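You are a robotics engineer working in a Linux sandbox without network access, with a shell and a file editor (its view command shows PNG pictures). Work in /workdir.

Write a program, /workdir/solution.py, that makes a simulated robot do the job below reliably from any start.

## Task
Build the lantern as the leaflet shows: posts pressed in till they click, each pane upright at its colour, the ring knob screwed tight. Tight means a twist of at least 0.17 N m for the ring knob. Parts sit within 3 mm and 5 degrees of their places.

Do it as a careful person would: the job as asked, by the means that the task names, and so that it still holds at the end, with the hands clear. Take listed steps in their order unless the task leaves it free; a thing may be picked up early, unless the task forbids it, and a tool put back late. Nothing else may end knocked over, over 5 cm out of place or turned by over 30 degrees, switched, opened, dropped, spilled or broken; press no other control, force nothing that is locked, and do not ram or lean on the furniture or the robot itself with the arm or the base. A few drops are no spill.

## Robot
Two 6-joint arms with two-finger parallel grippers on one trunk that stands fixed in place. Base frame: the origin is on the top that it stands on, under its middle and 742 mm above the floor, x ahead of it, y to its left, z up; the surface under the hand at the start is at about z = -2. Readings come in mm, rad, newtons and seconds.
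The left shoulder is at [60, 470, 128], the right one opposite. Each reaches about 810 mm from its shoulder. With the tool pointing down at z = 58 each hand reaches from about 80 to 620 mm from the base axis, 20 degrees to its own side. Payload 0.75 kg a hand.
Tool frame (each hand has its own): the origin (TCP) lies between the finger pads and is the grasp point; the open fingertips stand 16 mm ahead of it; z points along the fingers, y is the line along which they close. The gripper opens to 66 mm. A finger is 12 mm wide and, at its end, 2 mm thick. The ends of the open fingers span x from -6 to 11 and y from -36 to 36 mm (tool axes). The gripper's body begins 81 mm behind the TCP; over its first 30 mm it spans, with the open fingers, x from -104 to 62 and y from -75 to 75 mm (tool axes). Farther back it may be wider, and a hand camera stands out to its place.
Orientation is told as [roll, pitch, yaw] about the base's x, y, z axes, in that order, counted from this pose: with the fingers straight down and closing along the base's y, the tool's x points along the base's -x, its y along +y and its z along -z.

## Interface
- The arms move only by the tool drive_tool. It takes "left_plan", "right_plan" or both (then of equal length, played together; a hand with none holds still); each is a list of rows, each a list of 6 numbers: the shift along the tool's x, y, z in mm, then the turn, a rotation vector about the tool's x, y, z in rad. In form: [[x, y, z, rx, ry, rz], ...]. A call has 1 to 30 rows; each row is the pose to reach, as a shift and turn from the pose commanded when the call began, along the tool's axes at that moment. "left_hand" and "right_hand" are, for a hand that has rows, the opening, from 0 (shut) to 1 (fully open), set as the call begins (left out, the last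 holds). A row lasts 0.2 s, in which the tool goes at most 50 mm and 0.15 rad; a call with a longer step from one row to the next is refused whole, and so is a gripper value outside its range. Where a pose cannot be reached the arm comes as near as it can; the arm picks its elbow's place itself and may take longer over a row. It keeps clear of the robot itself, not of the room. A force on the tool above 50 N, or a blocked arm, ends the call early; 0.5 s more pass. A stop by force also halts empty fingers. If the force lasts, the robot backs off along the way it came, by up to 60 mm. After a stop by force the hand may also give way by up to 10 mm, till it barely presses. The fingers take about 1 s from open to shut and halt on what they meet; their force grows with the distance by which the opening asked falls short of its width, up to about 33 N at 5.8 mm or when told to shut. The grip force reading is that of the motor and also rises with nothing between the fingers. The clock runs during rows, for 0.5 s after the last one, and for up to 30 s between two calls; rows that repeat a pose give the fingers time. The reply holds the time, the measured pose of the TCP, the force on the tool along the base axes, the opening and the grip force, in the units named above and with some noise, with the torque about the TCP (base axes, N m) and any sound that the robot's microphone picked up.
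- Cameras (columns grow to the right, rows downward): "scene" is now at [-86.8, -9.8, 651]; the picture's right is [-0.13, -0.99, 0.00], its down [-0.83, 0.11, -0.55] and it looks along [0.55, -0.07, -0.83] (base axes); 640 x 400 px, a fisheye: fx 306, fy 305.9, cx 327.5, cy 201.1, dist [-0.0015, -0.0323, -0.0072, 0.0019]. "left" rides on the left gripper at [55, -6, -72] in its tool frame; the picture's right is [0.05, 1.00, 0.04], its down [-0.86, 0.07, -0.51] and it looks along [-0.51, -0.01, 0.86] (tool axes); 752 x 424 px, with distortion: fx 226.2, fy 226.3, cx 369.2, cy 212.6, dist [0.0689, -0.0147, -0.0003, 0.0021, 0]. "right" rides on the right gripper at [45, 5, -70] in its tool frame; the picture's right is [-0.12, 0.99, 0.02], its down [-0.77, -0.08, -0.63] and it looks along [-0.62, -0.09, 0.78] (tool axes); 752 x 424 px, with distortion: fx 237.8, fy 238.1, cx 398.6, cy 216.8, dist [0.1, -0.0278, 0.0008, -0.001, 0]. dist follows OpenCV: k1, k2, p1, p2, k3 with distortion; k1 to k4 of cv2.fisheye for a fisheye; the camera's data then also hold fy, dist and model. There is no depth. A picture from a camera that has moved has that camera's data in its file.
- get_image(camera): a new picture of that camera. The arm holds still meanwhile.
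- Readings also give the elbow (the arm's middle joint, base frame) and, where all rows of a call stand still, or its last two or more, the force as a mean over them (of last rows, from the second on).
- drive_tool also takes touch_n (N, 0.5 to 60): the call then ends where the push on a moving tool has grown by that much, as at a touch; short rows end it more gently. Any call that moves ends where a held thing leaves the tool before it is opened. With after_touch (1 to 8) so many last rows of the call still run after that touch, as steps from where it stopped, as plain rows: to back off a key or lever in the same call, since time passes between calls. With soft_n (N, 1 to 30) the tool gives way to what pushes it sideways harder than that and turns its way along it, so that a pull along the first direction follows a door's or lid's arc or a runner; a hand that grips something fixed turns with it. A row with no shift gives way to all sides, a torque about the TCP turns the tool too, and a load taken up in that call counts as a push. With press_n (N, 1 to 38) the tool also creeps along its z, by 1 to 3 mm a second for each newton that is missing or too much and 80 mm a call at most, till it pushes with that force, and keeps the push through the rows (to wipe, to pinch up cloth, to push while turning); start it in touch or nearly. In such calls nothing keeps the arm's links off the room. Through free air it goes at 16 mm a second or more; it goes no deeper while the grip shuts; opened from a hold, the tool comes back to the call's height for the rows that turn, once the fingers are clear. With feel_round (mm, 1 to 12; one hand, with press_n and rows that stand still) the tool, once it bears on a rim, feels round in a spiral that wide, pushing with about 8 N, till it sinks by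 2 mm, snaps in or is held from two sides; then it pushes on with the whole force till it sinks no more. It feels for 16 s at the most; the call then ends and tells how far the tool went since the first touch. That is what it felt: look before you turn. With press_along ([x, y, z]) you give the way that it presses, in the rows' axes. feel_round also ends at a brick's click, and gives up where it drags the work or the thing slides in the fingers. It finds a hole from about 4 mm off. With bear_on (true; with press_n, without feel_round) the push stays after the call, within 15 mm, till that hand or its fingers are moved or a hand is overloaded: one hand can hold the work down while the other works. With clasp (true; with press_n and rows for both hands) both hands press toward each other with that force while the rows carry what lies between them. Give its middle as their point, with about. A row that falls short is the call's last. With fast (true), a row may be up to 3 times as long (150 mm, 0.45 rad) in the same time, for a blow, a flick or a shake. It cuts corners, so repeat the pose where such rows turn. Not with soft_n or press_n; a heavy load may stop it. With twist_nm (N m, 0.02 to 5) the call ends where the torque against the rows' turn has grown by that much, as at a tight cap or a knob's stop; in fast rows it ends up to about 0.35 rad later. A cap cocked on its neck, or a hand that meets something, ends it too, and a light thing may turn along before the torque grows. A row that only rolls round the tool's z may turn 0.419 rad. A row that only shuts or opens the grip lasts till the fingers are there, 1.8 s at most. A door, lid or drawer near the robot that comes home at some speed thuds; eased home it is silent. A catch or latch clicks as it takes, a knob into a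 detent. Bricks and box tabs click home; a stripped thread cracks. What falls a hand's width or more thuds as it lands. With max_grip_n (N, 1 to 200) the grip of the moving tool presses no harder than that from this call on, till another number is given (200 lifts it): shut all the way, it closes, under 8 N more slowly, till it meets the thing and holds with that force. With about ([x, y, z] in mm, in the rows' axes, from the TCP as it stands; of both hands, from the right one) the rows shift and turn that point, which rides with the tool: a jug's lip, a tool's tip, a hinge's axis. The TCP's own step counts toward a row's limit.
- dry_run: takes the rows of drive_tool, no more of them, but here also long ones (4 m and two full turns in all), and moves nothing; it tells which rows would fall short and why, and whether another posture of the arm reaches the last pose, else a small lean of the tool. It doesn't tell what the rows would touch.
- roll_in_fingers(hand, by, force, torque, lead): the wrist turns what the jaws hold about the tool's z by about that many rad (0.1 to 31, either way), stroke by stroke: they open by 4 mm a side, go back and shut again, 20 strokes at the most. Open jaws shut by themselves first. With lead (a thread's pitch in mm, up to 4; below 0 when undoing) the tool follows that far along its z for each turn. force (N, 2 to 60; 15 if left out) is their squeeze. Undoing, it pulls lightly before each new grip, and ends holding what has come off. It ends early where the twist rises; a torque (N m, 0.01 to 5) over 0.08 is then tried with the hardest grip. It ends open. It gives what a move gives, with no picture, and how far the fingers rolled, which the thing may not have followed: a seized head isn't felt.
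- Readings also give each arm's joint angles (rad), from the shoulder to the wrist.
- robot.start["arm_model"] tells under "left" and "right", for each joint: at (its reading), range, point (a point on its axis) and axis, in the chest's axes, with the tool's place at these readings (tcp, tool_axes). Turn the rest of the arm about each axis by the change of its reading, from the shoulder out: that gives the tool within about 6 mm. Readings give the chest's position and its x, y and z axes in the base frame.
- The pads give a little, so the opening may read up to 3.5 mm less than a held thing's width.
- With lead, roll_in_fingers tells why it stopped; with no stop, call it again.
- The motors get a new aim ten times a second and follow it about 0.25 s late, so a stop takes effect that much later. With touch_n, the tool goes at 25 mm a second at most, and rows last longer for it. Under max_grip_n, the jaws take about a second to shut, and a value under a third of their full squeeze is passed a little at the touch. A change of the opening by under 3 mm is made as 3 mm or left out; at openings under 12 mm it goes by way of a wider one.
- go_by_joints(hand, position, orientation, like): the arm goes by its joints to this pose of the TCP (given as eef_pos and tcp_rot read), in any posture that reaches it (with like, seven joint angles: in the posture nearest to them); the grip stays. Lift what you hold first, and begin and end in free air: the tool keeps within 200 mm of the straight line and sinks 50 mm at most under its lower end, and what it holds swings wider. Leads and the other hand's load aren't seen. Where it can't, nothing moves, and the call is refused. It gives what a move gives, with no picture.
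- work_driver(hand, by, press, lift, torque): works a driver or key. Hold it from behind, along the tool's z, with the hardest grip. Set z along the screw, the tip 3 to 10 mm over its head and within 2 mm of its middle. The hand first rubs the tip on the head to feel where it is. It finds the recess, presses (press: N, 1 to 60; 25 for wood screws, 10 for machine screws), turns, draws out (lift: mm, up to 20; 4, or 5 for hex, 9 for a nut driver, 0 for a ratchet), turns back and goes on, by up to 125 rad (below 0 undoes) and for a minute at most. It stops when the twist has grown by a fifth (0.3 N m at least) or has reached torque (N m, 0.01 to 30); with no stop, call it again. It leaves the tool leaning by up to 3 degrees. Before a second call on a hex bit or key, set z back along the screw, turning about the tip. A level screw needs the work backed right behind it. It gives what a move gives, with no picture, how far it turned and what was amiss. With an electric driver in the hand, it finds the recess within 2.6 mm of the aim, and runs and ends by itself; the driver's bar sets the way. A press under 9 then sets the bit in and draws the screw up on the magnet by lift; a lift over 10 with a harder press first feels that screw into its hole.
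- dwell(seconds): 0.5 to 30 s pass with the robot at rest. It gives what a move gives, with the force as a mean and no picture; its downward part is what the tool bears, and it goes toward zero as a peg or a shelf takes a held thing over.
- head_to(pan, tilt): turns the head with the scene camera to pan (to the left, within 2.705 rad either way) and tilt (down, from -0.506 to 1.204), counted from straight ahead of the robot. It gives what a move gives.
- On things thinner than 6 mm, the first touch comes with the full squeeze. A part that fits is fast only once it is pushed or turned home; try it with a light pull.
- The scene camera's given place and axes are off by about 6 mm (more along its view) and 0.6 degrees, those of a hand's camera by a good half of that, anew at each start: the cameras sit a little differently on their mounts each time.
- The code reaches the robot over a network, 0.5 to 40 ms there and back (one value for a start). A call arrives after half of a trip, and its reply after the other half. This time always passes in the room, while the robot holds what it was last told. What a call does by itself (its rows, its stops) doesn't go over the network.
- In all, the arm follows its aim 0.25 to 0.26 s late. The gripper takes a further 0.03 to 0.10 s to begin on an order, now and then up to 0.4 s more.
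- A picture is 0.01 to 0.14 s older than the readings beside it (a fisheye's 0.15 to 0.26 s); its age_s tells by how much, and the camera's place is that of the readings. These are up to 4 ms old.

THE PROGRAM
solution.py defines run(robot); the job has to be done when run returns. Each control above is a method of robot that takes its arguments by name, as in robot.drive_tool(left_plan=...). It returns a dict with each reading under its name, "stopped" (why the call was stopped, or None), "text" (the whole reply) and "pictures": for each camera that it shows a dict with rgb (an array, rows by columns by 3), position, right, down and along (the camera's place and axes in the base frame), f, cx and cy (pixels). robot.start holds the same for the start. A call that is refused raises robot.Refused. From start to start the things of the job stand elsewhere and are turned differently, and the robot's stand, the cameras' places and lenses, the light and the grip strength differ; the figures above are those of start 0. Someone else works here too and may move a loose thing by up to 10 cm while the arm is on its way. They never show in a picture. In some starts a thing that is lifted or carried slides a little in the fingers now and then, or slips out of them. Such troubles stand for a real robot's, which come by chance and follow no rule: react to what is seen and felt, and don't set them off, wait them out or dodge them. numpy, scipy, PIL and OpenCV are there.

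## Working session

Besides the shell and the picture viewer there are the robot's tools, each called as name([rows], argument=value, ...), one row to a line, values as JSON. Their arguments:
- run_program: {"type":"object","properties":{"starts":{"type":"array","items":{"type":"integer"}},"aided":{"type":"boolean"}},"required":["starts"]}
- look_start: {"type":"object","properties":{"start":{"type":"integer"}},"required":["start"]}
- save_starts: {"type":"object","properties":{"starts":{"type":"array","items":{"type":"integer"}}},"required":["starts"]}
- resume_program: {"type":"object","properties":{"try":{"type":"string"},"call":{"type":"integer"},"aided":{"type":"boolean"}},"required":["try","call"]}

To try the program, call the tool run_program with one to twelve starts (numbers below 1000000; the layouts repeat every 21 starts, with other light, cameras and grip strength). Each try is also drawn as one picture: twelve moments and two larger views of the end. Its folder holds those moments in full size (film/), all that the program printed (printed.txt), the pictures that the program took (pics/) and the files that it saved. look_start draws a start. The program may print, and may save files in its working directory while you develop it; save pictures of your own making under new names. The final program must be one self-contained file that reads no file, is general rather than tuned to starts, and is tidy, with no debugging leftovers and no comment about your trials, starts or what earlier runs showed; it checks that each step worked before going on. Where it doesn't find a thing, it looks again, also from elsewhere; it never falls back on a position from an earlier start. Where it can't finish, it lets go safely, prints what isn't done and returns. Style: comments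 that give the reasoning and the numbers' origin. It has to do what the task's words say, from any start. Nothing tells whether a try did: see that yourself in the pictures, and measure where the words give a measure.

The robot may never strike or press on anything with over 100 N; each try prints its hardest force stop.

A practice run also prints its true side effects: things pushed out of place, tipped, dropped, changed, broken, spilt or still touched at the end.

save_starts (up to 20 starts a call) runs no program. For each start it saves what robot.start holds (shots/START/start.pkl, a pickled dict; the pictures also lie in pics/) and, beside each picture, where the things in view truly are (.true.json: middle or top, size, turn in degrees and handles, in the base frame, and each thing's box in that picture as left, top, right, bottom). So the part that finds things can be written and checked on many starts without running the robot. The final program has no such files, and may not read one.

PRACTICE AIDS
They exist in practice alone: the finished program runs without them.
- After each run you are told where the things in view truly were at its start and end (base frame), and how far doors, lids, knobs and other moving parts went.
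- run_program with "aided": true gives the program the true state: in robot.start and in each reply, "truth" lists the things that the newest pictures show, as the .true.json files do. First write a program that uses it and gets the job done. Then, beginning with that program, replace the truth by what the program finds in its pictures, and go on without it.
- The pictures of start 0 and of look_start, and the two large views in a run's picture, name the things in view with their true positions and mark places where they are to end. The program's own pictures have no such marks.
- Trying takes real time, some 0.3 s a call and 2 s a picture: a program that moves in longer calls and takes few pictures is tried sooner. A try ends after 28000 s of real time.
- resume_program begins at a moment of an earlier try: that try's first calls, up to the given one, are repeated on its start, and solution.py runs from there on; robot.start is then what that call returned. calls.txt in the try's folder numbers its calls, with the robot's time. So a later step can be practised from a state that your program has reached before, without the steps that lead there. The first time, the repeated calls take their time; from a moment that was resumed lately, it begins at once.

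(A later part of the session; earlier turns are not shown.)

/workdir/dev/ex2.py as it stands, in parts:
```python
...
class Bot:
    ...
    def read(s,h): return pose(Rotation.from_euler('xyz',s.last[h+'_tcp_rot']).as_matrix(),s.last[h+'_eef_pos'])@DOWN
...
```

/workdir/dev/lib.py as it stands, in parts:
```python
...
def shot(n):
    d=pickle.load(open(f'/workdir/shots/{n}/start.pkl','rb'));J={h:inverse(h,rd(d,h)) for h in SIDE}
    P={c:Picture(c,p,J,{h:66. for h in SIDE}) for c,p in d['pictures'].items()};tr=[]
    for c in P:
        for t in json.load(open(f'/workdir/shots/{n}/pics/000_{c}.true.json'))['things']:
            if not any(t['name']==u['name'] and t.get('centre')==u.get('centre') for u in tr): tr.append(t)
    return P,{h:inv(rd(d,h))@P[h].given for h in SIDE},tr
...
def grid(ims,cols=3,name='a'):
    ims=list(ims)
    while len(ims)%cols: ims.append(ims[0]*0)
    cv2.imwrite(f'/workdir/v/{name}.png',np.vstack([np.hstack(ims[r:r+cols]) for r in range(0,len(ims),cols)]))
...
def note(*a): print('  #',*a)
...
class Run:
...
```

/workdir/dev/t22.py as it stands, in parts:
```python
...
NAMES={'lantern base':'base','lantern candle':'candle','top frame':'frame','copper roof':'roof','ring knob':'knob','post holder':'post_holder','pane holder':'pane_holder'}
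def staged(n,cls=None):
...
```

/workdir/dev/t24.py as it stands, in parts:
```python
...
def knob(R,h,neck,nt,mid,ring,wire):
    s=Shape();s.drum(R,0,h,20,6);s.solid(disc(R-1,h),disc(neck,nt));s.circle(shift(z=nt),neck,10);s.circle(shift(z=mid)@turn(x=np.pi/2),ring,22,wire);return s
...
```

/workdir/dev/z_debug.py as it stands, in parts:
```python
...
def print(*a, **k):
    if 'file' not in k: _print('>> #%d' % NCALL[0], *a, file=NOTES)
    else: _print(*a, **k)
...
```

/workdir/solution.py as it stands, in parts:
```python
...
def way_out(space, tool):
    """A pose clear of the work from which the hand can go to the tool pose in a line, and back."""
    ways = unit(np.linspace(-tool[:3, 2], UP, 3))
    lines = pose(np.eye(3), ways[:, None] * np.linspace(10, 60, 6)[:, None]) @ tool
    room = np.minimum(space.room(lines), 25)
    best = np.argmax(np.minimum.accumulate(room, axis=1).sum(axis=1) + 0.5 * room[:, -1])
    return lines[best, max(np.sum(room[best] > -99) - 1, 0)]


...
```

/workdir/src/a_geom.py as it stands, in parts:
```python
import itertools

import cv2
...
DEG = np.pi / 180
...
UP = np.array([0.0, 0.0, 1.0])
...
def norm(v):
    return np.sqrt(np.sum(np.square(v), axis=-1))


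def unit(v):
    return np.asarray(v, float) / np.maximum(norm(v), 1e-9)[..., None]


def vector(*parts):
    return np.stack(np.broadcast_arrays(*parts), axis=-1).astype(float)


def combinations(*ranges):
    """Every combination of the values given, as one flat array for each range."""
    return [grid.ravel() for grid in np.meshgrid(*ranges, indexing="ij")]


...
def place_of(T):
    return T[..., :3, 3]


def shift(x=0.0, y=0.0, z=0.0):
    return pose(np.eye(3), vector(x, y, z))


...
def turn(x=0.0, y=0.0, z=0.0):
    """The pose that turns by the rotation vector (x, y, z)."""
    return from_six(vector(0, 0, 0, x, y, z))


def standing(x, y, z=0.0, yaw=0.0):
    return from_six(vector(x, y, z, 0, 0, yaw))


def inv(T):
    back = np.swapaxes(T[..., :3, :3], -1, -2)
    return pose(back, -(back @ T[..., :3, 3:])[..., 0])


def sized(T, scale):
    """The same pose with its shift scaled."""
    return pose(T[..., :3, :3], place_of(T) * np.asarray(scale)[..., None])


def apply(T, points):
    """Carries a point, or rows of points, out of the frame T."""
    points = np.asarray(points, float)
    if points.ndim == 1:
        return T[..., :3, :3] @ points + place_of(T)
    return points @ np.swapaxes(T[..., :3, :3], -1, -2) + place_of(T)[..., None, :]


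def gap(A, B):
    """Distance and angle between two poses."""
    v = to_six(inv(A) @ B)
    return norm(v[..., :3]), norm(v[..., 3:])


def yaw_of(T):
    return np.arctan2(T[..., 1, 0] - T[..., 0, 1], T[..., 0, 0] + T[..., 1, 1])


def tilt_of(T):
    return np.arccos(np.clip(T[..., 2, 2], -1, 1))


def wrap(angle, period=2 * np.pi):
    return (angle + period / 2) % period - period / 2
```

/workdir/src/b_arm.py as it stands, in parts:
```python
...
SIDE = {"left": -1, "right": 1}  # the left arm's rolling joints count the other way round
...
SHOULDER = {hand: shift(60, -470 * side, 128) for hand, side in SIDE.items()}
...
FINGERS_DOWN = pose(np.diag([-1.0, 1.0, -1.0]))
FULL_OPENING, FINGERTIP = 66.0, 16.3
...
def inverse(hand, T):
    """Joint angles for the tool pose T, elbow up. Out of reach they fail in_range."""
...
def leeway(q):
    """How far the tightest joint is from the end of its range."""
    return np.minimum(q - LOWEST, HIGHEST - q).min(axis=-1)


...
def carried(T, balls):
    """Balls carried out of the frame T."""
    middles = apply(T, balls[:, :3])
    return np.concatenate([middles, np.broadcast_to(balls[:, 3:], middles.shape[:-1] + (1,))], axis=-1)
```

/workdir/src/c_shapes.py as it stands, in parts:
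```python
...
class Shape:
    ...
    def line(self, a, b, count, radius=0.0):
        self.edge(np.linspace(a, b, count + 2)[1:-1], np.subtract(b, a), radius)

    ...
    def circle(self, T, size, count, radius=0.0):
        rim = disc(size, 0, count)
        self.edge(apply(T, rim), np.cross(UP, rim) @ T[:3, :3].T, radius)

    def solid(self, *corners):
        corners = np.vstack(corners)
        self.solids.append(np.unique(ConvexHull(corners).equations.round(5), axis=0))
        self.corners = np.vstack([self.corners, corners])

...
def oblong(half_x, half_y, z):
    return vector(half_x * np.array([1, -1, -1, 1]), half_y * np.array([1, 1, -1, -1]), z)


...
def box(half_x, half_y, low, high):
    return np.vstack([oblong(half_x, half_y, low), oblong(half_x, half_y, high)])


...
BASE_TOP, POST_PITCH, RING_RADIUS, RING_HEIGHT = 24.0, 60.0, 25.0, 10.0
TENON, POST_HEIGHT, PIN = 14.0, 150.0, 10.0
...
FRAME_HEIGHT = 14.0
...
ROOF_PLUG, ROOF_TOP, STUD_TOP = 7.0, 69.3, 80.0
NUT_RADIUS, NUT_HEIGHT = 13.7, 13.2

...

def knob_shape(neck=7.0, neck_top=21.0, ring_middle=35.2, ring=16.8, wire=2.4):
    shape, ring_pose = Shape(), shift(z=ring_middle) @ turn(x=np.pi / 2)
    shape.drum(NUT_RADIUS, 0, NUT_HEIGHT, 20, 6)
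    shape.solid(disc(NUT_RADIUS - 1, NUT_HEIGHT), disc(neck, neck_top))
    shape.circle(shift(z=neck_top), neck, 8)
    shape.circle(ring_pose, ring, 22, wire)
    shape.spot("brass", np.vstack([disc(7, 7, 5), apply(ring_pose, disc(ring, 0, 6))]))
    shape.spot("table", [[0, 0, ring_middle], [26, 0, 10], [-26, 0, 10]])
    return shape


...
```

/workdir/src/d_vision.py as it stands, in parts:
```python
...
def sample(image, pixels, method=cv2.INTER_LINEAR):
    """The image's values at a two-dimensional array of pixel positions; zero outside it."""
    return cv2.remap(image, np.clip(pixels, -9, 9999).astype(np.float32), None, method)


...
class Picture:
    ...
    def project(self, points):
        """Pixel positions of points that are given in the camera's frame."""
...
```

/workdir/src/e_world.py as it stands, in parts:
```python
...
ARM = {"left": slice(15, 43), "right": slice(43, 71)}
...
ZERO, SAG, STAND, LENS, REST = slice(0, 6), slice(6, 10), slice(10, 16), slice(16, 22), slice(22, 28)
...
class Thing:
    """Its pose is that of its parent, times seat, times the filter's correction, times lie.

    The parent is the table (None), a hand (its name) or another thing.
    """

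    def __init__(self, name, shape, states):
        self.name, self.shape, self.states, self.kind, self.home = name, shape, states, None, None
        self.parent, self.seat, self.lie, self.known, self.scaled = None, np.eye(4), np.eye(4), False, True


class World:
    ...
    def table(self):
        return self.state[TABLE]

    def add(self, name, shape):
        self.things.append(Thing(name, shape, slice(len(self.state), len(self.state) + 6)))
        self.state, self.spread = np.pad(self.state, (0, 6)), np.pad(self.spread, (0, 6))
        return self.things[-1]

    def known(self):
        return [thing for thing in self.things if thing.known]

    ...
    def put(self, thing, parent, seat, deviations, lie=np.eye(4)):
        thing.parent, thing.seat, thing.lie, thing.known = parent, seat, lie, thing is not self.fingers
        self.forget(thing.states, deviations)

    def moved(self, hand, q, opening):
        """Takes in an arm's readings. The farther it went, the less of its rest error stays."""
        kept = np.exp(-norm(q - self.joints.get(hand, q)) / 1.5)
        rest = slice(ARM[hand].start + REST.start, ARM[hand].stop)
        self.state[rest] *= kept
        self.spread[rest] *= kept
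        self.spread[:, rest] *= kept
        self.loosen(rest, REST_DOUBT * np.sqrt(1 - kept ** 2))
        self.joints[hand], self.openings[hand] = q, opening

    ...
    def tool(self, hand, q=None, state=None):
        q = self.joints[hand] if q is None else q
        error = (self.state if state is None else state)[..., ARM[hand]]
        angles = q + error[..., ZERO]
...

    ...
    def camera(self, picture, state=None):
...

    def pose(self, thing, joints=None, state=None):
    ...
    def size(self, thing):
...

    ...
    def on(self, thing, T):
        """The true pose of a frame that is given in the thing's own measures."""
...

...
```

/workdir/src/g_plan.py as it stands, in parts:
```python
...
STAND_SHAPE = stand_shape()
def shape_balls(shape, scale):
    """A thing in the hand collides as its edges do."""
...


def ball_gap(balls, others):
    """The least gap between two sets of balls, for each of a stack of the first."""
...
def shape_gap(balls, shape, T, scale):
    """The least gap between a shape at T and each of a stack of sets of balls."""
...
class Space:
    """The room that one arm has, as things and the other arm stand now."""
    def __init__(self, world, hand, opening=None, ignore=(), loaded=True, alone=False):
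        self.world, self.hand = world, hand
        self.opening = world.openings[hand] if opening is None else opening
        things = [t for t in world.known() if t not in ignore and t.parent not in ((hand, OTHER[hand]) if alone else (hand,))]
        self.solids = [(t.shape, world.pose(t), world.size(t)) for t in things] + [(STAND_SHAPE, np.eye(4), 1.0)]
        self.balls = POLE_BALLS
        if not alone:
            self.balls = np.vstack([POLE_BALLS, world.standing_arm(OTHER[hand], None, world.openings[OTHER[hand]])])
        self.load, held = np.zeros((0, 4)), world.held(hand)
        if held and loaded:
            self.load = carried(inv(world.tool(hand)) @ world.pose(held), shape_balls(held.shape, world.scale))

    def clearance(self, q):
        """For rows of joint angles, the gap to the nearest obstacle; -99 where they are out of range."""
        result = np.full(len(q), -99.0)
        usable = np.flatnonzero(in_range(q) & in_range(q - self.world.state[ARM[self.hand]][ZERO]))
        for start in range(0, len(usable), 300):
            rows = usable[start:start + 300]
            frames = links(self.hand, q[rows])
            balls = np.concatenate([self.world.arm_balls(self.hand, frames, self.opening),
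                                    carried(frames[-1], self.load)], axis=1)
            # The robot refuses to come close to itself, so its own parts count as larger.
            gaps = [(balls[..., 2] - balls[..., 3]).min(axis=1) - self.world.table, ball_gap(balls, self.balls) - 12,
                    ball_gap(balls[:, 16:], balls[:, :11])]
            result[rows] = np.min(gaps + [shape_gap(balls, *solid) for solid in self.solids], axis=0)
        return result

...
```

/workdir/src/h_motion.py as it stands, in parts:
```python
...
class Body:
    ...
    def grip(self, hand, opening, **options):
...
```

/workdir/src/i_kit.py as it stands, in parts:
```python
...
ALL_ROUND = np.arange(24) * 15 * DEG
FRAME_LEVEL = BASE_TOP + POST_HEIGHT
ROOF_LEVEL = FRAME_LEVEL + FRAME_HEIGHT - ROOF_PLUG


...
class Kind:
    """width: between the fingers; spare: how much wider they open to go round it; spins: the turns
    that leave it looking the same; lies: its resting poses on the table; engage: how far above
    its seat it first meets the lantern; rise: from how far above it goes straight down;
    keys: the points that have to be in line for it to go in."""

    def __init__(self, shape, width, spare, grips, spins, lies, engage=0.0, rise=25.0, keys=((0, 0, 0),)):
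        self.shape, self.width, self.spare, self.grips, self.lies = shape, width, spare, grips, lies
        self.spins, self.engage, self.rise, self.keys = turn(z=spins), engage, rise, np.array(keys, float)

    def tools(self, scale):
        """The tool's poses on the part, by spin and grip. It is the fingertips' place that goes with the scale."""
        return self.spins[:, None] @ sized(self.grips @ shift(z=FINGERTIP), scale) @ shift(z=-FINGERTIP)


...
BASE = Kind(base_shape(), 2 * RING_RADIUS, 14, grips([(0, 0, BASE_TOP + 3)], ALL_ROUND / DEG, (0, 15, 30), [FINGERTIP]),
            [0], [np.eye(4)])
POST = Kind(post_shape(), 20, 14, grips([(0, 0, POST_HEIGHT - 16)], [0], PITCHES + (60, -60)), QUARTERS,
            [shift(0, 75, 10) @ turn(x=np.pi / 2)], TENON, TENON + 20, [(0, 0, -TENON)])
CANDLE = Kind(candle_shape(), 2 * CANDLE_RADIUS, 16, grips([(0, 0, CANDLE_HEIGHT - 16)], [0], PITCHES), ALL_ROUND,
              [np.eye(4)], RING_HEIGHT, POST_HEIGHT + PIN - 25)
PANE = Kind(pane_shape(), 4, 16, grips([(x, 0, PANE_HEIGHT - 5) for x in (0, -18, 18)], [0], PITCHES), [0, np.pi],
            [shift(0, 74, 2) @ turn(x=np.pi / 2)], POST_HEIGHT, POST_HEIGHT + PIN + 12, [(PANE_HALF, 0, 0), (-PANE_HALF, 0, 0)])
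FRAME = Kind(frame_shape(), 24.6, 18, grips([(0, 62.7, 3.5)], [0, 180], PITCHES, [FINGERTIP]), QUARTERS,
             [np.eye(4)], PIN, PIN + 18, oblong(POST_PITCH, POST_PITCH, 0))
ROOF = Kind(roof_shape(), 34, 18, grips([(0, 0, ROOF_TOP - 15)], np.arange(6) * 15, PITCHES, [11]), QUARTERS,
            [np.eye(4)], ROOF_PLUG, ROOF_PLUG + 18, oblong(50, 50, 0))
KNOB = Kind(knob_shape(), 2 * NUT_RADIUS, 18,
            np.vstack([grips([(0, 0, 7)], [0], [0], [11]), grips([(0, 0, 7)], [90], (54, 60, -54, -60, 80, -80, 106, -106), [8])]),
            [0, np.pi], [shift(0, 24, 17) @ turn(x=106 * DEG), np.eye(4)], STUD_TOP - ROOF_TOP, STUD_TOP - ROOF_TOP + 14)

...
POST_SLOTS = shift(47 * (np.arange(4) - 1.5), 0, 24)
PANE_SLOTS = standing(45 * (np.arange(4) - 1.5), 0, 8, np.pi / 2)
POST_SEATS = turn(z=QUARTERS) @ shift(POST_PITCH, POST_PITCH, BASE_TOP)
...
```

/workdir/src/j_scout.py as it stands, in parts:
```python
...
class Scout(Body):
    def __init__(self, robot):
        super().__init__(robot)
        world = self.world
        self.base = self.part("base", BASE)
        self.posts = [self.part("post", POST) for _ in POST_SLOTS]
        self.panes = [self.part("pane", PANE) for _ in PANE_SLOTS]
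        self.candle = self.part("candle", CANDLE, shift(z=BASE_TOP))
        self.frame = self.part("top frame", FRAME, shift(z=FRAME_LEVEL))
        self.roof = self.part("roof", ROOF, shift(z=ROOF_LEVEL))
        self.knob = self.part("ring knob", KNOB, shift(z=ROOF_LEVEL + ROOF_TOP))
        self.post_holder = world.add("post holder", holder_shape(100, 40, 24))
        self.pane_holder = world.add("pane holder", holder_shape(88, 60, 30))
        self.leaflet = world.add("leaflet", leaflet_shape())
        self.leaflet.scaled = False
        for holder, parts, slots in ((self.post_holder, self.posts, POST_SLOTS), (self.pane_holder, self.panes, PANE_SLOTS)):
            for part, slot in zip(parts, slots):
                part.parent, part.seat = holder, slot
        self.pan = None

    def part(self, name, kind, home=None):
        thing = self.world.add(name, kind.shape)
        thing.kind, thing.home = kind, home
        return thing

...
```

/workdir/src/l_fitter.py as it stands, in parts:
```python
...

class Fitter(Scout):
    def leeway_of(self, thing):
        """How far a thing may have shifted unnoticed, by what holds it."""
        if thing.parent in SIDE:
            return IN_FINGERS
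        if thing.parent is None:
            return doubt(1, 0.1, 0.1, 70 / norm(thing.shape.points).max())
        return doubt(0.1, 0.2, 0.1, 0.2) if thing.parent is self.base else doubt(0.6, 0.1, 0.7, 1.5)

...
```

```bash
cd /workdir && python - <<'E'
import re
def sub(f,a,b,n=1):
    s=open(f).read(); assert a in s,(f,a); open(f,'w').write(s.replace(a,b) if n==0 else s.replace(a,b,n))
sub('src/a_geom.py','import itertools\n','import contextlib\nimport itertools\n')
sub('src/c_shapes.py','''    shape.circle(ring_pose, ring, 22, wire)
''','''    shape.circle(ring_pose, ring, 22, wire)
    for T in ring_pose @ turn(z=np.arange(6) * np.pi / 3) @ shift(0.94 * ring):  # six bars within the wire
        shape.solid(apply(T, box(1, ring / 2, -1, 1)))
''')
sub('src/c_shapes.py','def knob_shape(neck=7.0, neck_top=21.0, ring_middle','def knob_shape(neck=7.0, ring_middle')
sub('src/c_shapes.py','neck_top','NECK_TOP',0)
sub('src/c_shapes.py','NUT_RADIUS, NUT_HEIGHT = 13.7, 13.2','NUT_RADIUS, NUT_HEIGHT, NECK_TOP = 13.7, 13.2, 21.0')
sub('src/e_world.py','''    The parent is the table (None), a hand (its name) or another thing.
''','''    The parent is the table (None), a hand (its name) or another thing. A part of the lantern
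    has a kind, and belongs at the pose home on the thing that is its bed.
''')
sub('src/e_world.py','''        self.name, self.shape, self.states, self.kind, self.home = name, shape, states, None, None
''','''        self.name, self.shape, self.states = name, shape, states
        self.kind = self.bed = self.home = None
''')
sub('src/e_world.py','''    def moved(self, hand, q, opening):''','''    @contextlib.contextmanager
    def supposing(self):
        """Whatever is put or seen within this block is taken back at its end."""
        before = self.state.copy(), self.spread.copy(), [dict(vars(thing)) for thing in self.things]
        try:
            yield
        finally:
            self.state, self.spread = before[:2]
            for thing, fields in zip(self.things, before[2]):
                vars(thing).update(fields)

    def moved(self, hand, q, opening):''')
sub('src/g_plan.py','''        self.solids = [(t.shape, world.pose(t), world.size(t)) for t in things] + [(STAND_SHAPE, np.eye(4), 1.0)]
''','''        self.solids = [(t.shape, world.pose(t), world.size(t)) for t in things]
''')
sub('src/g_plan.py','''                    ball_gap(balls[:, 16:], balls[:, :11])]''','''                    shape_gap(balls, STAND_SHAPE, np.eye(4), 1.0) - 22, ball_gap(balls[:, 16:], balls[:, :11])]''')
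sub('src/j_scout.py','''        self.posts = [self.part("post", POST) for _ in POST_SLOTS]
        self.panes = [self.part("pane", PANE) for _ in PANE_SLOTS]
        self.candle = self.part("candle", CANDLE, shift(z=BASE_TOP))
        self.frame = self.part("top frame", FRAME, shift(z=FRAME_LEVEL))
        self.roof = self.part("roof", ROOF, shift(z=ROOF_LEVEL))
        self.knob = self.part("ring knob", KNOB, shift(z=ROOF_LEVEL + ROOF_TOP))
''','''        self.posts = [self.part(f"post {n + 1}", POST, self.base) for n in range(4)]
        self.panes = [self.part("pane", PANE, self.base) for _ in range(4)]
        self.candle = self.part("candle", CANDLE, self.base, shift(z=BASE_TOP))
        self.frame = self.part("top frame", FRAME, self.base, shift(z=BASE_TOP + POST_HEIGHT))
        self.roof = self.part("roof", ROOF, self.frame, shift(z=FRAME_HEIGHT - ROOF_PLUG))
        self.knob = self.part("ring knob", KNOB, self.roof, shift(z=ROOF_TOP))
''')
sub('src/j_scout.py','''    def part(self, name, kind, home=None):
        thing = self.world.add(name, kind.shape)
        thing.kind, thing.home = kind, home
''','''    def part(self, name, kind, bed=None, home=None):
        thing = self.world.add(name, kind.shape)
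        thing.kind, thing.bed, thing.home = kind, bed, home
''')
sub('src/i_kit.py','''FRAME_LEVEL = BASE_TOP + POST_HEIGHT
ROOF_LEVEL = FRAME_LEVEL + FRAME_HEIGHT - ROOF_PLUG
''','''THREAD_START = 5.0  # the knob slides down its stud till it is this far above its seat
''')
E
cat > src/k_reach.py <<'E'
# ----------------------------------------------------------------------------
# Which hand takes what and how, and where the lantern has to stand for that
# ----------------------------------------------------------------------------

LIFT = 40.0  # enough to draw a post or a pane out of its holder, or the fingers off the knob's ring
STROKE = np.pi / 2  # to screw, the wrist rolls from minus this to plus this: the ring looks the same at both ends


def ease(space, q):
    """How well an arm can pass through four postures, from a grip upward: from 0 (barely) to 10.

    Joints far from their ends count, and room round the hand.
    """
    zero = space.world.state[ARM[space.hand]][ZERO]
    score = np.minimum(70 * np.minimum(leeway(q), leeway(q - zero)).min(axis=-1), 10)
    usable = score > 0
    # At the grip itself the fingertips may be all but on the table.
    gaps = space.clearance(q[usable].reshape(-1, 6)).reshape(-1, 4)
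    score[usable] = np.minimum(score[usable], 2 * np.where(gaps[:, 0] > 0, gaps[:, 1:].min(axis=1) - 2, gaps[:, 0]))
    return score


def awkwardness(score):
    """What a step of this ease costs a plan: nothing from 5 up, and more than all else if it cannot be done."""
    return max(5 - score, 0) ** 2 / 8 if score > 0 else 30


def way_out(space, tool):
    """A pose clear of the work from which the hand can go to the tool pose in a line, and back."""
    ways = unit(np.linspace(-tool[:3, 2], UP, 3))
    lines = pose(np.eye(3), ways[:, None] * np.linspace(10, 60, 6)[:, None]) @ tool
    room = np.minimum(space.room(lines), 25)
    best = np.argmax(np.minimum.accumulate(room, axis=1).sum(axis=1) + 0.5 * room[:, -1])
    return lines[best, max(np.sum(room[best] > -99) - 1, 0)]


class Move:
    """The best hand and grip to take a part from where it is to one of several goals.

    here and there hold the ease by hand, goal, spin and grip. At the goal, the part ends turned by spin.
    """

    def __init__(self, kind, scale, here, there):
        scores = np.minimum(here.max(axis=2, keepdims=True), there) + 0.01 * np.minimum(there, 10) - 0.1
        hand, self.goal, last, grip = np.unravel_index(scores.argmax(), scores.shape)
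        first = here[hand, 0, :, grip].argmax()
        self.score, self.hand, self.grip = scores.max(), list(SIDE)[hand], kind.tools(scale)[first, grip]
        self.spin = kind.spins[last] @ inv(kind.spins[first])


class Planner(Scout):
    def steps(self):
        """The parts in the leaflet's order, which has the blue and green panes before the red and yellow ones."""
        return self.posts + [self.candle] + sorted(self.panes, key=lambda pane: pane.name) + [self.frame, self.roof, self.knob]

    def wide(self, part):
        return min(part.kind.width * self.world.scale + part.kind.spare, FULL_OPENING)

    def eases(self, part, poses, rise):
        """How well the part can be held at each pose and on its way up, by hand, pose, spin and grip."""
        tools = poses[:, None, None] @ part.kind.tools(self.world.scale)
        way = shift(z=np.array([0, 8, rise / 2, rise])) @ tools[..., None, :, :]
        spaces = [Space(self.world, hand, self.wide(part), [part], loaded=False, alone=True) for hand in SIDE]
        uprightness = 1 - 0.3 * tilt_of(tools @ FINGERS_DOWN)
        return np.array([ease(space, inverse(space.hand, way)) for space in spaces]) * uprightness

    def taking(self, part):
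        return self.eases(part, self.world.pose(part)[None], LIFT)

    def fitting(self, part):
        return self.eases(part, self.world.on(part.bed, part.home @ part.kind.fits), part.kind.rise * self.world.scale)

    def move(self, part, there):
        return Move(part.kind, self.world.scale, self.taking(part), there)

    def on_ring(self, knob):
        """The tool's pose for screwing: the fingertips meet inside the ring, 3 mm above its lowest part."""
        return knob @ shift(z=NECK_TOP * self.world.scale + 3 + FINGERTIP) @ FINGERS_DOWN

    def screwing(self):
        """The ease of screwing the knob down, and the hand that has it."""
        world, options = self.world, []
        way = shift(z=np.linspace(0, LIFT, 4)) @ self.on_ring(world.on(self.roof, self.knob.home))
        for hand, side in SIDE.items():
            q = np.repeat(inverse(hand, way)[None], 8, axis=0)
            q[..., 5] = side * np.linspace(-STROKE, STROKE + 0.6, 8)[:, None]
            options.append((ease(Space(world, hand, FULL_OPENING, [self.knob], loaded=False, alone=True), q).min(), hand))
        return max(options)

    def share_out_sockets(self):
        """Gives each post its socket, the farthest first, so that the arm never reaches over a post."""
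        world = self.world
        shoulder = min(SHOULDER.values(), key=lambda T: gap(T, world.pose(self.post_holder))[0])
        for post, seat in zip(self.posts, sorted(POST_SEATS, key=lambda seat: -gap(shoulder, world.on(self.base, seat))[0])):
            post.home = seat

    def elbow_room(self, part, seats):
        """For each of the part's seats on the table, the gap to the nearest other thing."""
        world = self.world
        balls = carried(shift(z=world.table + 1) @ seats @ sized(part.kind.lies[0], world.scale), shape_balls(part.shape, world.scale))
        solids = [(t.shape, world.pose(t), world.size(t)) for t in world.known() if t is not part]
        return np.min([shape_gap(balls, *solid) for solid in solids + [(STAND_SHAPE, np.eye(4), 1.0)]], axis=0)

    def step_ease(self, seat, count):
        """The ease of the step that follows so many others, if the base stood at the seat."""
        world, steps = self.world, self.steps()
        with world.supposing():
            world.put(self.base, None, seat, np.zeros(6))
            self.share_out_sockets()
            for part in steps[:count]:
                world.put(part, part.bed, part.home, np.zeros(6))
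            if count == len(steps):
                return self.screwing()[0]
            there = self.fitting(steps[count])
            # All but posts and panes can be set down on the way, to change hands or grip.
            return self.move(steps[count], there).score if steps[count].kind in (POST, PANE) else there.max()

    def building_site(self):
        """Where to slide the base so that all steps are within easy reach, or None if it had best stay.

        Sites are tried from near to far, each only till it is worse than the best so far. The step
        that ruled out the last site is tried first on the next.
        """
        now = self.world.pose(self.base)
        x, y, yaw = combinations(np.arange(-260, 261, 20), np.arange(-260, 261, 20), np.array([0, -12, 12, -24, 24]) * DEG)
        costs = np.hypot(x, y) / 150 + abs(yaw) + 0.7 * ((x != 0) | (y != 0) | (yaw != 0))
        best, least, counts, here = None, np.inf, list(range(len(self.steps()) + 1)), self.taking(self.base)
        for i in np.argsort(costs):
            shares = np.linspace(0, 1, 9)[1:]
            path = standing(now[0, 3] + shares * x[i], now[1, 3] + shares * y[i], 0, yaw_of(now) + shares * yaw[i])
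            cost, room = costs[i], self.elbow_room(self.base, path)
            if cost >= least:
                break
            if cost and (room.min() < 5 or room[-1] < 12):
                continue
            for count in list(counts):
                cost += awkwardness(self.step_ease(path[-1], count))
                if cost >= least:
                    counts.insert(0, counts.pop(counts.index(count)))
                    break
            if costs[i] and cost < least:
                there = self.eases(self.base, shift(z=self.world.table) @ path[3::4], LIFT).min(axis=1, keepdims=True)
                cost += awkwardness(Move(BASE, self.world.scale, here, there).score)
            if cost < least:
                best, least = path[-1] if costs[i] else None, cost
        note('site', least, place_of(now), None if best is None else (place_of(best), wrap(yaw_of(best) - yaw_of(now)) / DEG))
        return best


E
python - <<'E'
def sub(f,a,b,n=1):
    s=open(f).read(); assert a in s,(f,a); open(f,'w').write(s.replace(a,b,n))
f='/workdir/src/i_kit.py'
sub(f,'''    keys: the points that have to be in line for it to go in."""

    def __init__(self, shape, width, spare, grips, spins, lies, engage=0.0, rise=25.0, keys=((0, 0, 0),)):
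        self.shape, self.width, self.spare, self.grips, self.lies = shape, width, spare, grips, lies
        self.spins, self.engage, self.rise, self.keys = turn(z=spins), engage, rise, np.array(keys, float)
''','''    keys: the points that have to be in line for it to go in; fits: the turns at which it goes in,
    besides its spins; rest: how far above its seat it is let go."""

    def __init__(self, shape, width, spare, grips, spins, lies, engage=0.0, rise=25.0, keys=((0, 0, 0),), fits=(0,), rest=0.0):
        self.shape, self.width, self.spare, self.grips, self.lies = shape, width, spare, grips, lies
        self.spins, self.fits, self.keys = turn(z=spins), turn(z=fits), np.array(keys, float)
        self.engage, self.rise, self.rest = engage, rise, rest
''')
sub(f,'''np.eye(4)], STUD_TOP - ROOF_TOP, STUD_TOP - ROOF_TOP + 14)''','''np.eye(4)], STUD_TOP - ROOF_TOP, STUD_TOP - ROOF_TOP + 14,
            fits=ALL_ROUND[:12], rest=THREAD_START)''')
sub('/workdir/src/l_fitter.py','class Fitter(Scout)','class Fitter(Planner)')
E
cat > dev/t26.py <<'E'
from t22 import *
import lib
lib.note=lambda *a:None
for n in map(int,sys.argv[1:]):
    j=staged(n,Planner);w=j.world
    miss=[p.name for p in j.steps() if not p.known or (p.home is None and p.kind is PANE)]
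    if any('pane' in m or 'post' in m for m in miss): print(n,'missing',miss);continue
    t=time.time();B=w.pose(j.base);s=j.building_site();t=time.time()-t
    S=standing(*B[:2,3],0,yaw_of(B)) if s is None else s
    print('%2d %4.1fs %4d %4d -> %4d %4d %3d d=%3d'%(n,t,*B[:2,3],*S[:2,3],wrap(yaw_of(S)-yaw_of(B))/DEG,norm(B[:2,3]-S[:2,3])),' '.join('%2d'%max(j.step_ease(S,c),-1) for c in range(13)),'| take',' '.join('%4.1f'%max(-1,j.taking(p).max()) if p.known else '  ? ' for p in (j.candle,j.frame,j.roof,j.knob)),flush=True)
E
cd dev; (python t26.py 0 1 2 3 4 5 6 7 8 9 10 > /tmp/o1 2>&1 & python t26.py 11 12 13 14 15 16 17 18 19 20 > /tmp/o2 2>&1; wait); cat /tmp/o1 /tmp/o2
```

```text
 0  1.0s  220 -166 ->  200 -166   0 d= 20  6  7  8  9 10 10  9 10  9 10 10 10 10 | take 10.0 10.0 10.0 10.0
 1  0.5s  217 -113 ->  217 -113   0 d=  0  7  7  9  9 10  9  9 10 10 10 10 10  9 | take 10.0 10.0 10.0 10.0
2 missing ['post 1', 'post 2', 'post 3', 'post 4']
3 missing ['post 1', 'post 2', 'post 3', 'post 4']
 4  2.6s  247  -42 ->  187  -82   0 d= 72  7  8  8  9 10  9  7  9  9 10 10 10  5 | take 10.0 10.0 10.0 10.0
 5  0.5s  201 -107 ->  201 -107   0 d=  0  7  8  9  9 10  9  9  9  9 10 10 10 10 | take 10.0 10.0 10.0 10.0
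 6 12.2s  277    7 ->  177  -53 -24 d=116  7  9  9  9  9  9  9  9  7  9  9  9  0 | take 10.0 10.0 10.0 10.0
 7  3.5s  286  -24 ->  186  -44   0 d=101  8  9  9  9  9  9  9  9  7  9  9  9  5 | take 10.0 10.0 10.0 10.0
 8  5.0s  291  -37 ->  231  -77 -12 d= 72  7  8  9 10 10  9  7  9 10 10 10 10  4 | take 10.0 10.0 10.0 10.0
 9 14.9s  279  -49 ->  239   11 -24 d= 72  8  9 10 10 10  9  6  7  9 10  9  7 -1 | take 10.0 10.0 10.0 10.0
10 16.4s  371   17 ->  311   17 -12 d= 60  8  9  9  9  5 -1  5  7  8  9  9  7 -1 | take 10.0 10.0 10.0 10.0
11  3.1s  346  -79 ->  266  -99   0 d= 82  6  8  8  9  9  9  9  9  7  9  9  9  4 | take 10.0 10.0 10.0 10.0
12  1.0s  138 -162 ->  158 -162   0 d= 20  6  7  8  9 10  9  9  9  9 10 10 10 10 | take 10.0 10.0 10.0 10.0
13  9.6s  200  105 ->  180  -55   0 d=161  7  9  9 10 10  9  7  9 10 10 10 10  5 | take  9.2 10.0 10.0 10.0
14 11.5s  369   -6 ->  349  -66   0 d= 63  6  7  8  9  9  9  9  7  8  9  9  7 -1 | take 10.0 10.0 10.0 10.0
15  3.2s  288  -34 ->  248  -94  12 d= 72  7  8  9  9  9  8  9  9  9  9  9  9  6 | take 10.0 10.0 10.0  8.7
16  1.5s  204  -47 ->  204  -67   0 d= 20  8  8  9  8 10 10  9  7  9 10 10 10  7 | take 10.0 10.0 10.0 10.0
17  0.5s  241  -53 ->  241  -53   0 d=  0  8  9  9  9  9  9  9  9  8  9  9  9  6 | take 10.0 10.0 10.0 10.0
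18  5.1s  288  -58 ->  228 -138   0 d=100  6  7  7  8 10  9  9  9  8 10 10 10  5 | take 10.0 10.0 10.0 10.0
19  2.9s  241   11 ->  221  -49   0 d= 63  8  9 10 10 10  9 10 10  9 10 10 10  5 | take 10.0 10.0 10.0 10.0
20  2.4s  204  -25 ->  184  -45   0 d= 28  8  9 10 10 10  9  9 10 10 10 10 10  9 | take 10.0 10.0  9.2 10.0
```

```bash
cd /workdir/dev && cat >> lib.py <<'E'
def topview(w,text='',k=.33):
    im=np.full((300,480,3),255,np.uint8);P=lambda p:np.c_[240-k*p[:,1],245-k*p[:,0]].round().astype(np.int32)
    for h in SIDE: cv2.circle(im,tuple(P(place_of(SHOULDER[h])[None])[0]),int(430*k),(200,200,200),1);cv2.polylines(im,[P(oblong(150,102,0)+[12,SHOULDER[h][1,3],0])],True,(90,90,90))
    cv2.circle(im,(240,245),int(56*k),(90,90,90),1)
    for t in w.known():
        p=P(apply(w.pose(t),t.shape.corners*w.size(t)));cv2.polylines(im,[cv2.convexHull(p)],True,(0,0,200) if t.name=='base' else (160,60,0))
        if t.parent is None: cv2.putText(im,t.name.split()[-1][:5] if 'holder' not in t.name else '',tuple((p.mean(0)-[14,-3]).astype(int)),0,.35,(0,0,0))
    cv2.putText(im,text,(4,16),0,.6,(0,0,0));return im
E
cat > t27.py <<'E'
from t22 import *
grid([topview(staged(int(n),Planner).world,n) for n in sys.argv[1:]],3)
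E
python t27.py 6 9 10 14 13 8 27 30 31
```

```text
(no output)
```

View /workdir/v/a.png

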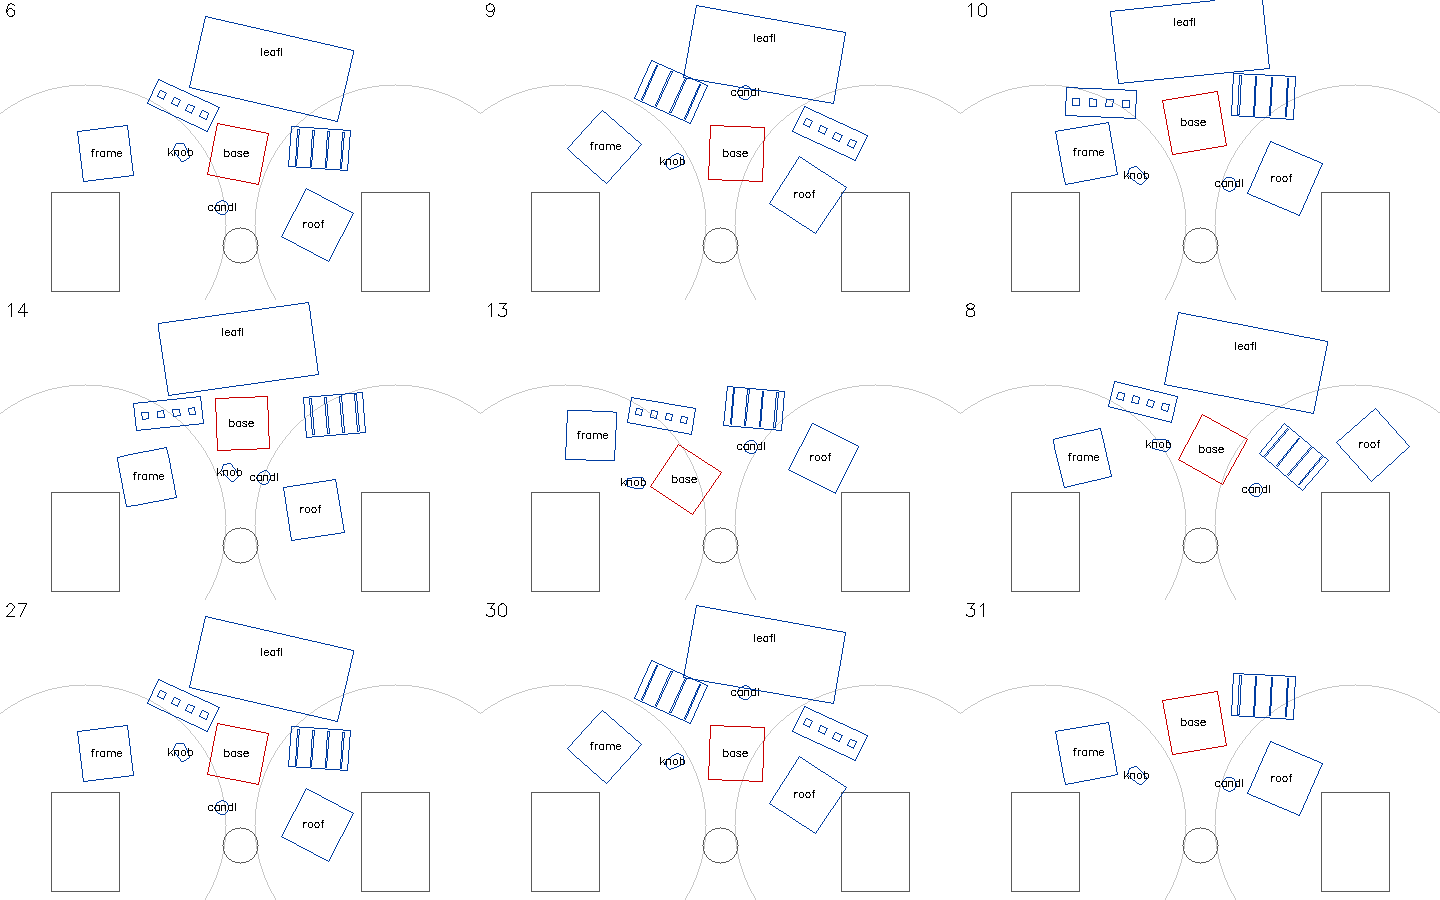

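```bash
cd /workdir/dev && python - <<'E'
from t22 import *
kit=set(NAMES)|{'corner post','lantern leaflet'}
for n in range(40):
    tr=shot(n)[2]
    o=[(t['name'],t.get('centre'),t.get('size')) for t in tr if t['name'] not in kit and not t['name'].endswith('pane')]
    if o: print(n,o)
print([t for t in shot(9)[2] if 'leaflet' in t['name']])
E
```

```text
2 [('folded red t-shirt', [277.0, 751.0, 25.0], [286.0, 372.0, 20.0]), ('folded grey t-shirt', [284.0, 753.0, 5.0], [286.0, 372.0, 20.0])]
3 [('folded red t-shirt', [62.0, 800.0, 22.0], [286.0, 372.0, 20.0]), ('folded grey t-shirt', [69.0, 804.0, 2.0], [286.0, 372.0, 20.0])]
23 [('folded red t-shirt', [277.0, 751.0, 25.0], [286.0, 372.0, 20.0]), ('folded grey t-shirt', [284.0, 753.0, 5.0], [286.0, 372.0, 20.0])]
31 [('folded red t-shirt', [108.0, 830.0, 28.0], [286.0, 372.0, 20.0]), ('folded grey t-shirt', [114.0, 834.0, 9.0], [286.0, 372.0, 20.0])]
[{'name': 'lantern leaflet', 'centre': [584.0, -135.0, 123.0], 'size': [394.0, 181.0, 249.0], 'yaw': -100.0, 'tilt': 0, 'foot_top_z': [-1.0, 248.0], 'box': [383, 71, 551, 219]}]
```

View /workdir/shots/9/pics/000_scene.png

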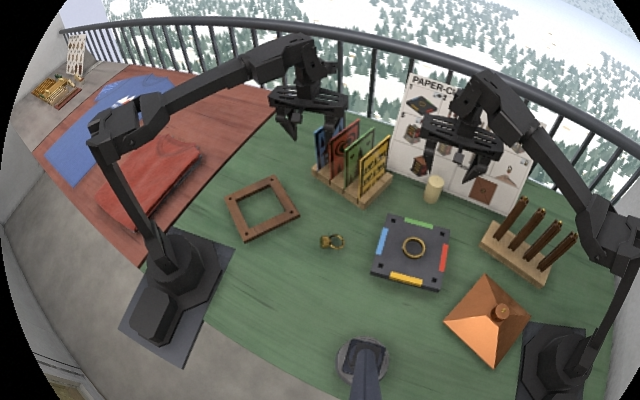

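```bash
cd /workdir/dev && python - <<'E'
from t22 import *
ims=[]
def rect(p,w,text):
    X,Y=np.meshgrid(np.arange(950,-250,-4.),np.arange(900,-1100,-4.),indexing='ij');G=vector(X,Y,w.table)
    c=apply(inv(w.camera(p)),G.reshape(-1,3)).reshape(G.shape);im=np.ascontiguousarray((sample(p.rgb,p.project(c))*(c[...,2:]>0))[...,::-1].astype(np.uint8))
    for v in range(-200,901,200): cv2.line(im,(0,(950-v)//4),(500,(950-v)//4),(0,255,255) if v==0 else (160,160,160),1)
    for v in range(-1000,901,200): cv2.line(im,((900-v)//4,0),((900-v)//4,300),(0,255,255) if v==0 else (160,160,160),1)
    cv2.putText(im,text,(4,16),0,.6,(0,0,255),2);return im
for f in sorted(glob.glob('/workdir/runs/01[0-5]*/log.pkl')):
    r=Run(f.split('/')[-2]);I=[i for i,e in enumerate(r.L['pics']) if e['pic']['camera']=='scene']
    print(f,len(I))
for n in (0,2,3,5,9,12,13,19,20):
    j=staged(n);ims.append(rect(j.pictures['scene'],j.world,str(n)))
grid(ims,3)
E
```

```text
/workdir/runs/010_start0/log.pkl 1
/workdir/runs/010_start15/log.pkl 3
/workdir/runs/010_start20/log.pkl 1
/workdir/runs/011_start0/log.pkl 0
/workdir/runs/012_start0/log.pkl 0
/workdir/runs/013_start0/log.pkl 0
/workdir/runs/014_start17/log.pkl 1
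/workdir/runs/014_start5/log.pkl 1
/workdir/runs/015_start17/log.pkl 1
/workdir/runs/015_start5/log.pkl 1
```

View /workdir/v/a.png

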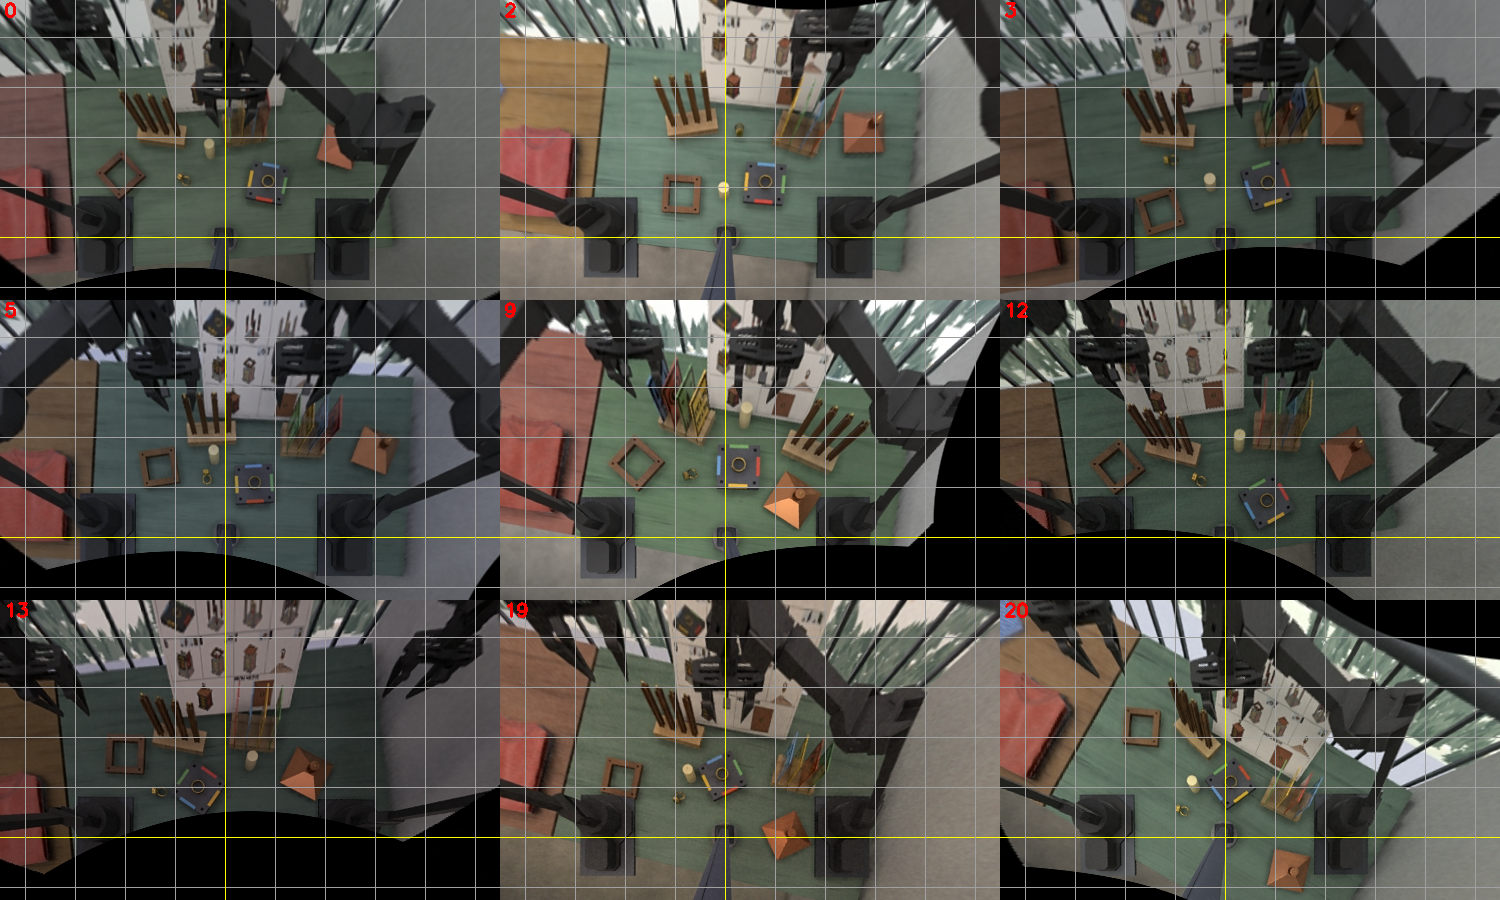

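```bash
cd /workdir/dev && python - <<'E'
from t22 import *
# leaflet-frame coordinates; project scene pictures on vertical planes to find wall and railing
ims=[]
for n in (2,9,20,41-21,19,13):
    if n==20 and len(ims)>2: n=5
    j=staged(n);w=j.world;p=j.pictures['scene'];t=[t for t in shot(n)[2] if 'leaflet' in t['name']]
    im=cv2.resize(p.rgb[...,::-1].astype(np.uint8),None,fx=1,fy=1)
    if t:
        L=standing(*t[0]['centre'][:2],w.table,t[0]['yaw']*DEG)
        print(n,t[0]['centre'],t[0]['yaw'],'cam',apply(inv(L),place_of(w.camera(p))),'shoulder',apply(inv(L),place_of(SHOULDER['right'])),'park',apply(inv(L),[394,-470,460]),'roof',apply(inv(L),place_of(w.pose(j.roof))))
        def line(a,b,c):
            P=apply(inv(w.camera(p))@L,np.linspace(a,b,40));P=P[P[:,2]>30];cv2.polylines(im,[p.project(P).round().astype(np.int32)],False,c,1)
        line((-800,150,0),(700,150,0),(0,0,255));line((-800,150,350),(700,150,350),(0,0,255));line((700,150,350),(700,150,-740),(0,255,255));line((700,150,0),(700,-700,0),(0,255,255))
    cv2.putText(im,str(n),(4,16),0,.6,(0,0,255),2);ims.append(im)
grid(ims[:4],2)
E
```

```text
9 [584.0, -135.0, 123.0] -100.0 cam [ -37.84 -687.82  654.9 ] shoulder [ 420.9  -457.87  129.  ] park [ 362.9  -128.94  461.  ] roof [ 202.06 -403.04    0.  ]
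20 [394.0, -167.0, 120.0] -120.0 cam [ 129.61 -505.29  640.7 ] shoulder [ 429.41 -137.75  132.  ] park [262.41 151.5  464.  ] roof [ 345.44 -418.32    0.  ]
5 [560.0, -125.0, 123.0] -93.0 cam [ -79.22 -647.43  663.7 ] shoulder [ 370.7  -481.26  135.  ] park [ 353.21 -147.72  467.  ] roof [ 472.93 -196.52    0.  ]
19 [531.0, -49.0, 129.0] -101.0 cam [  82.36 -629.65  643.7 ] shoulder [ 503.14 -382.02  135.  ] park [439.41 -54.15 467.  ] roof [ 293.17 -475.8     0.  ]
```

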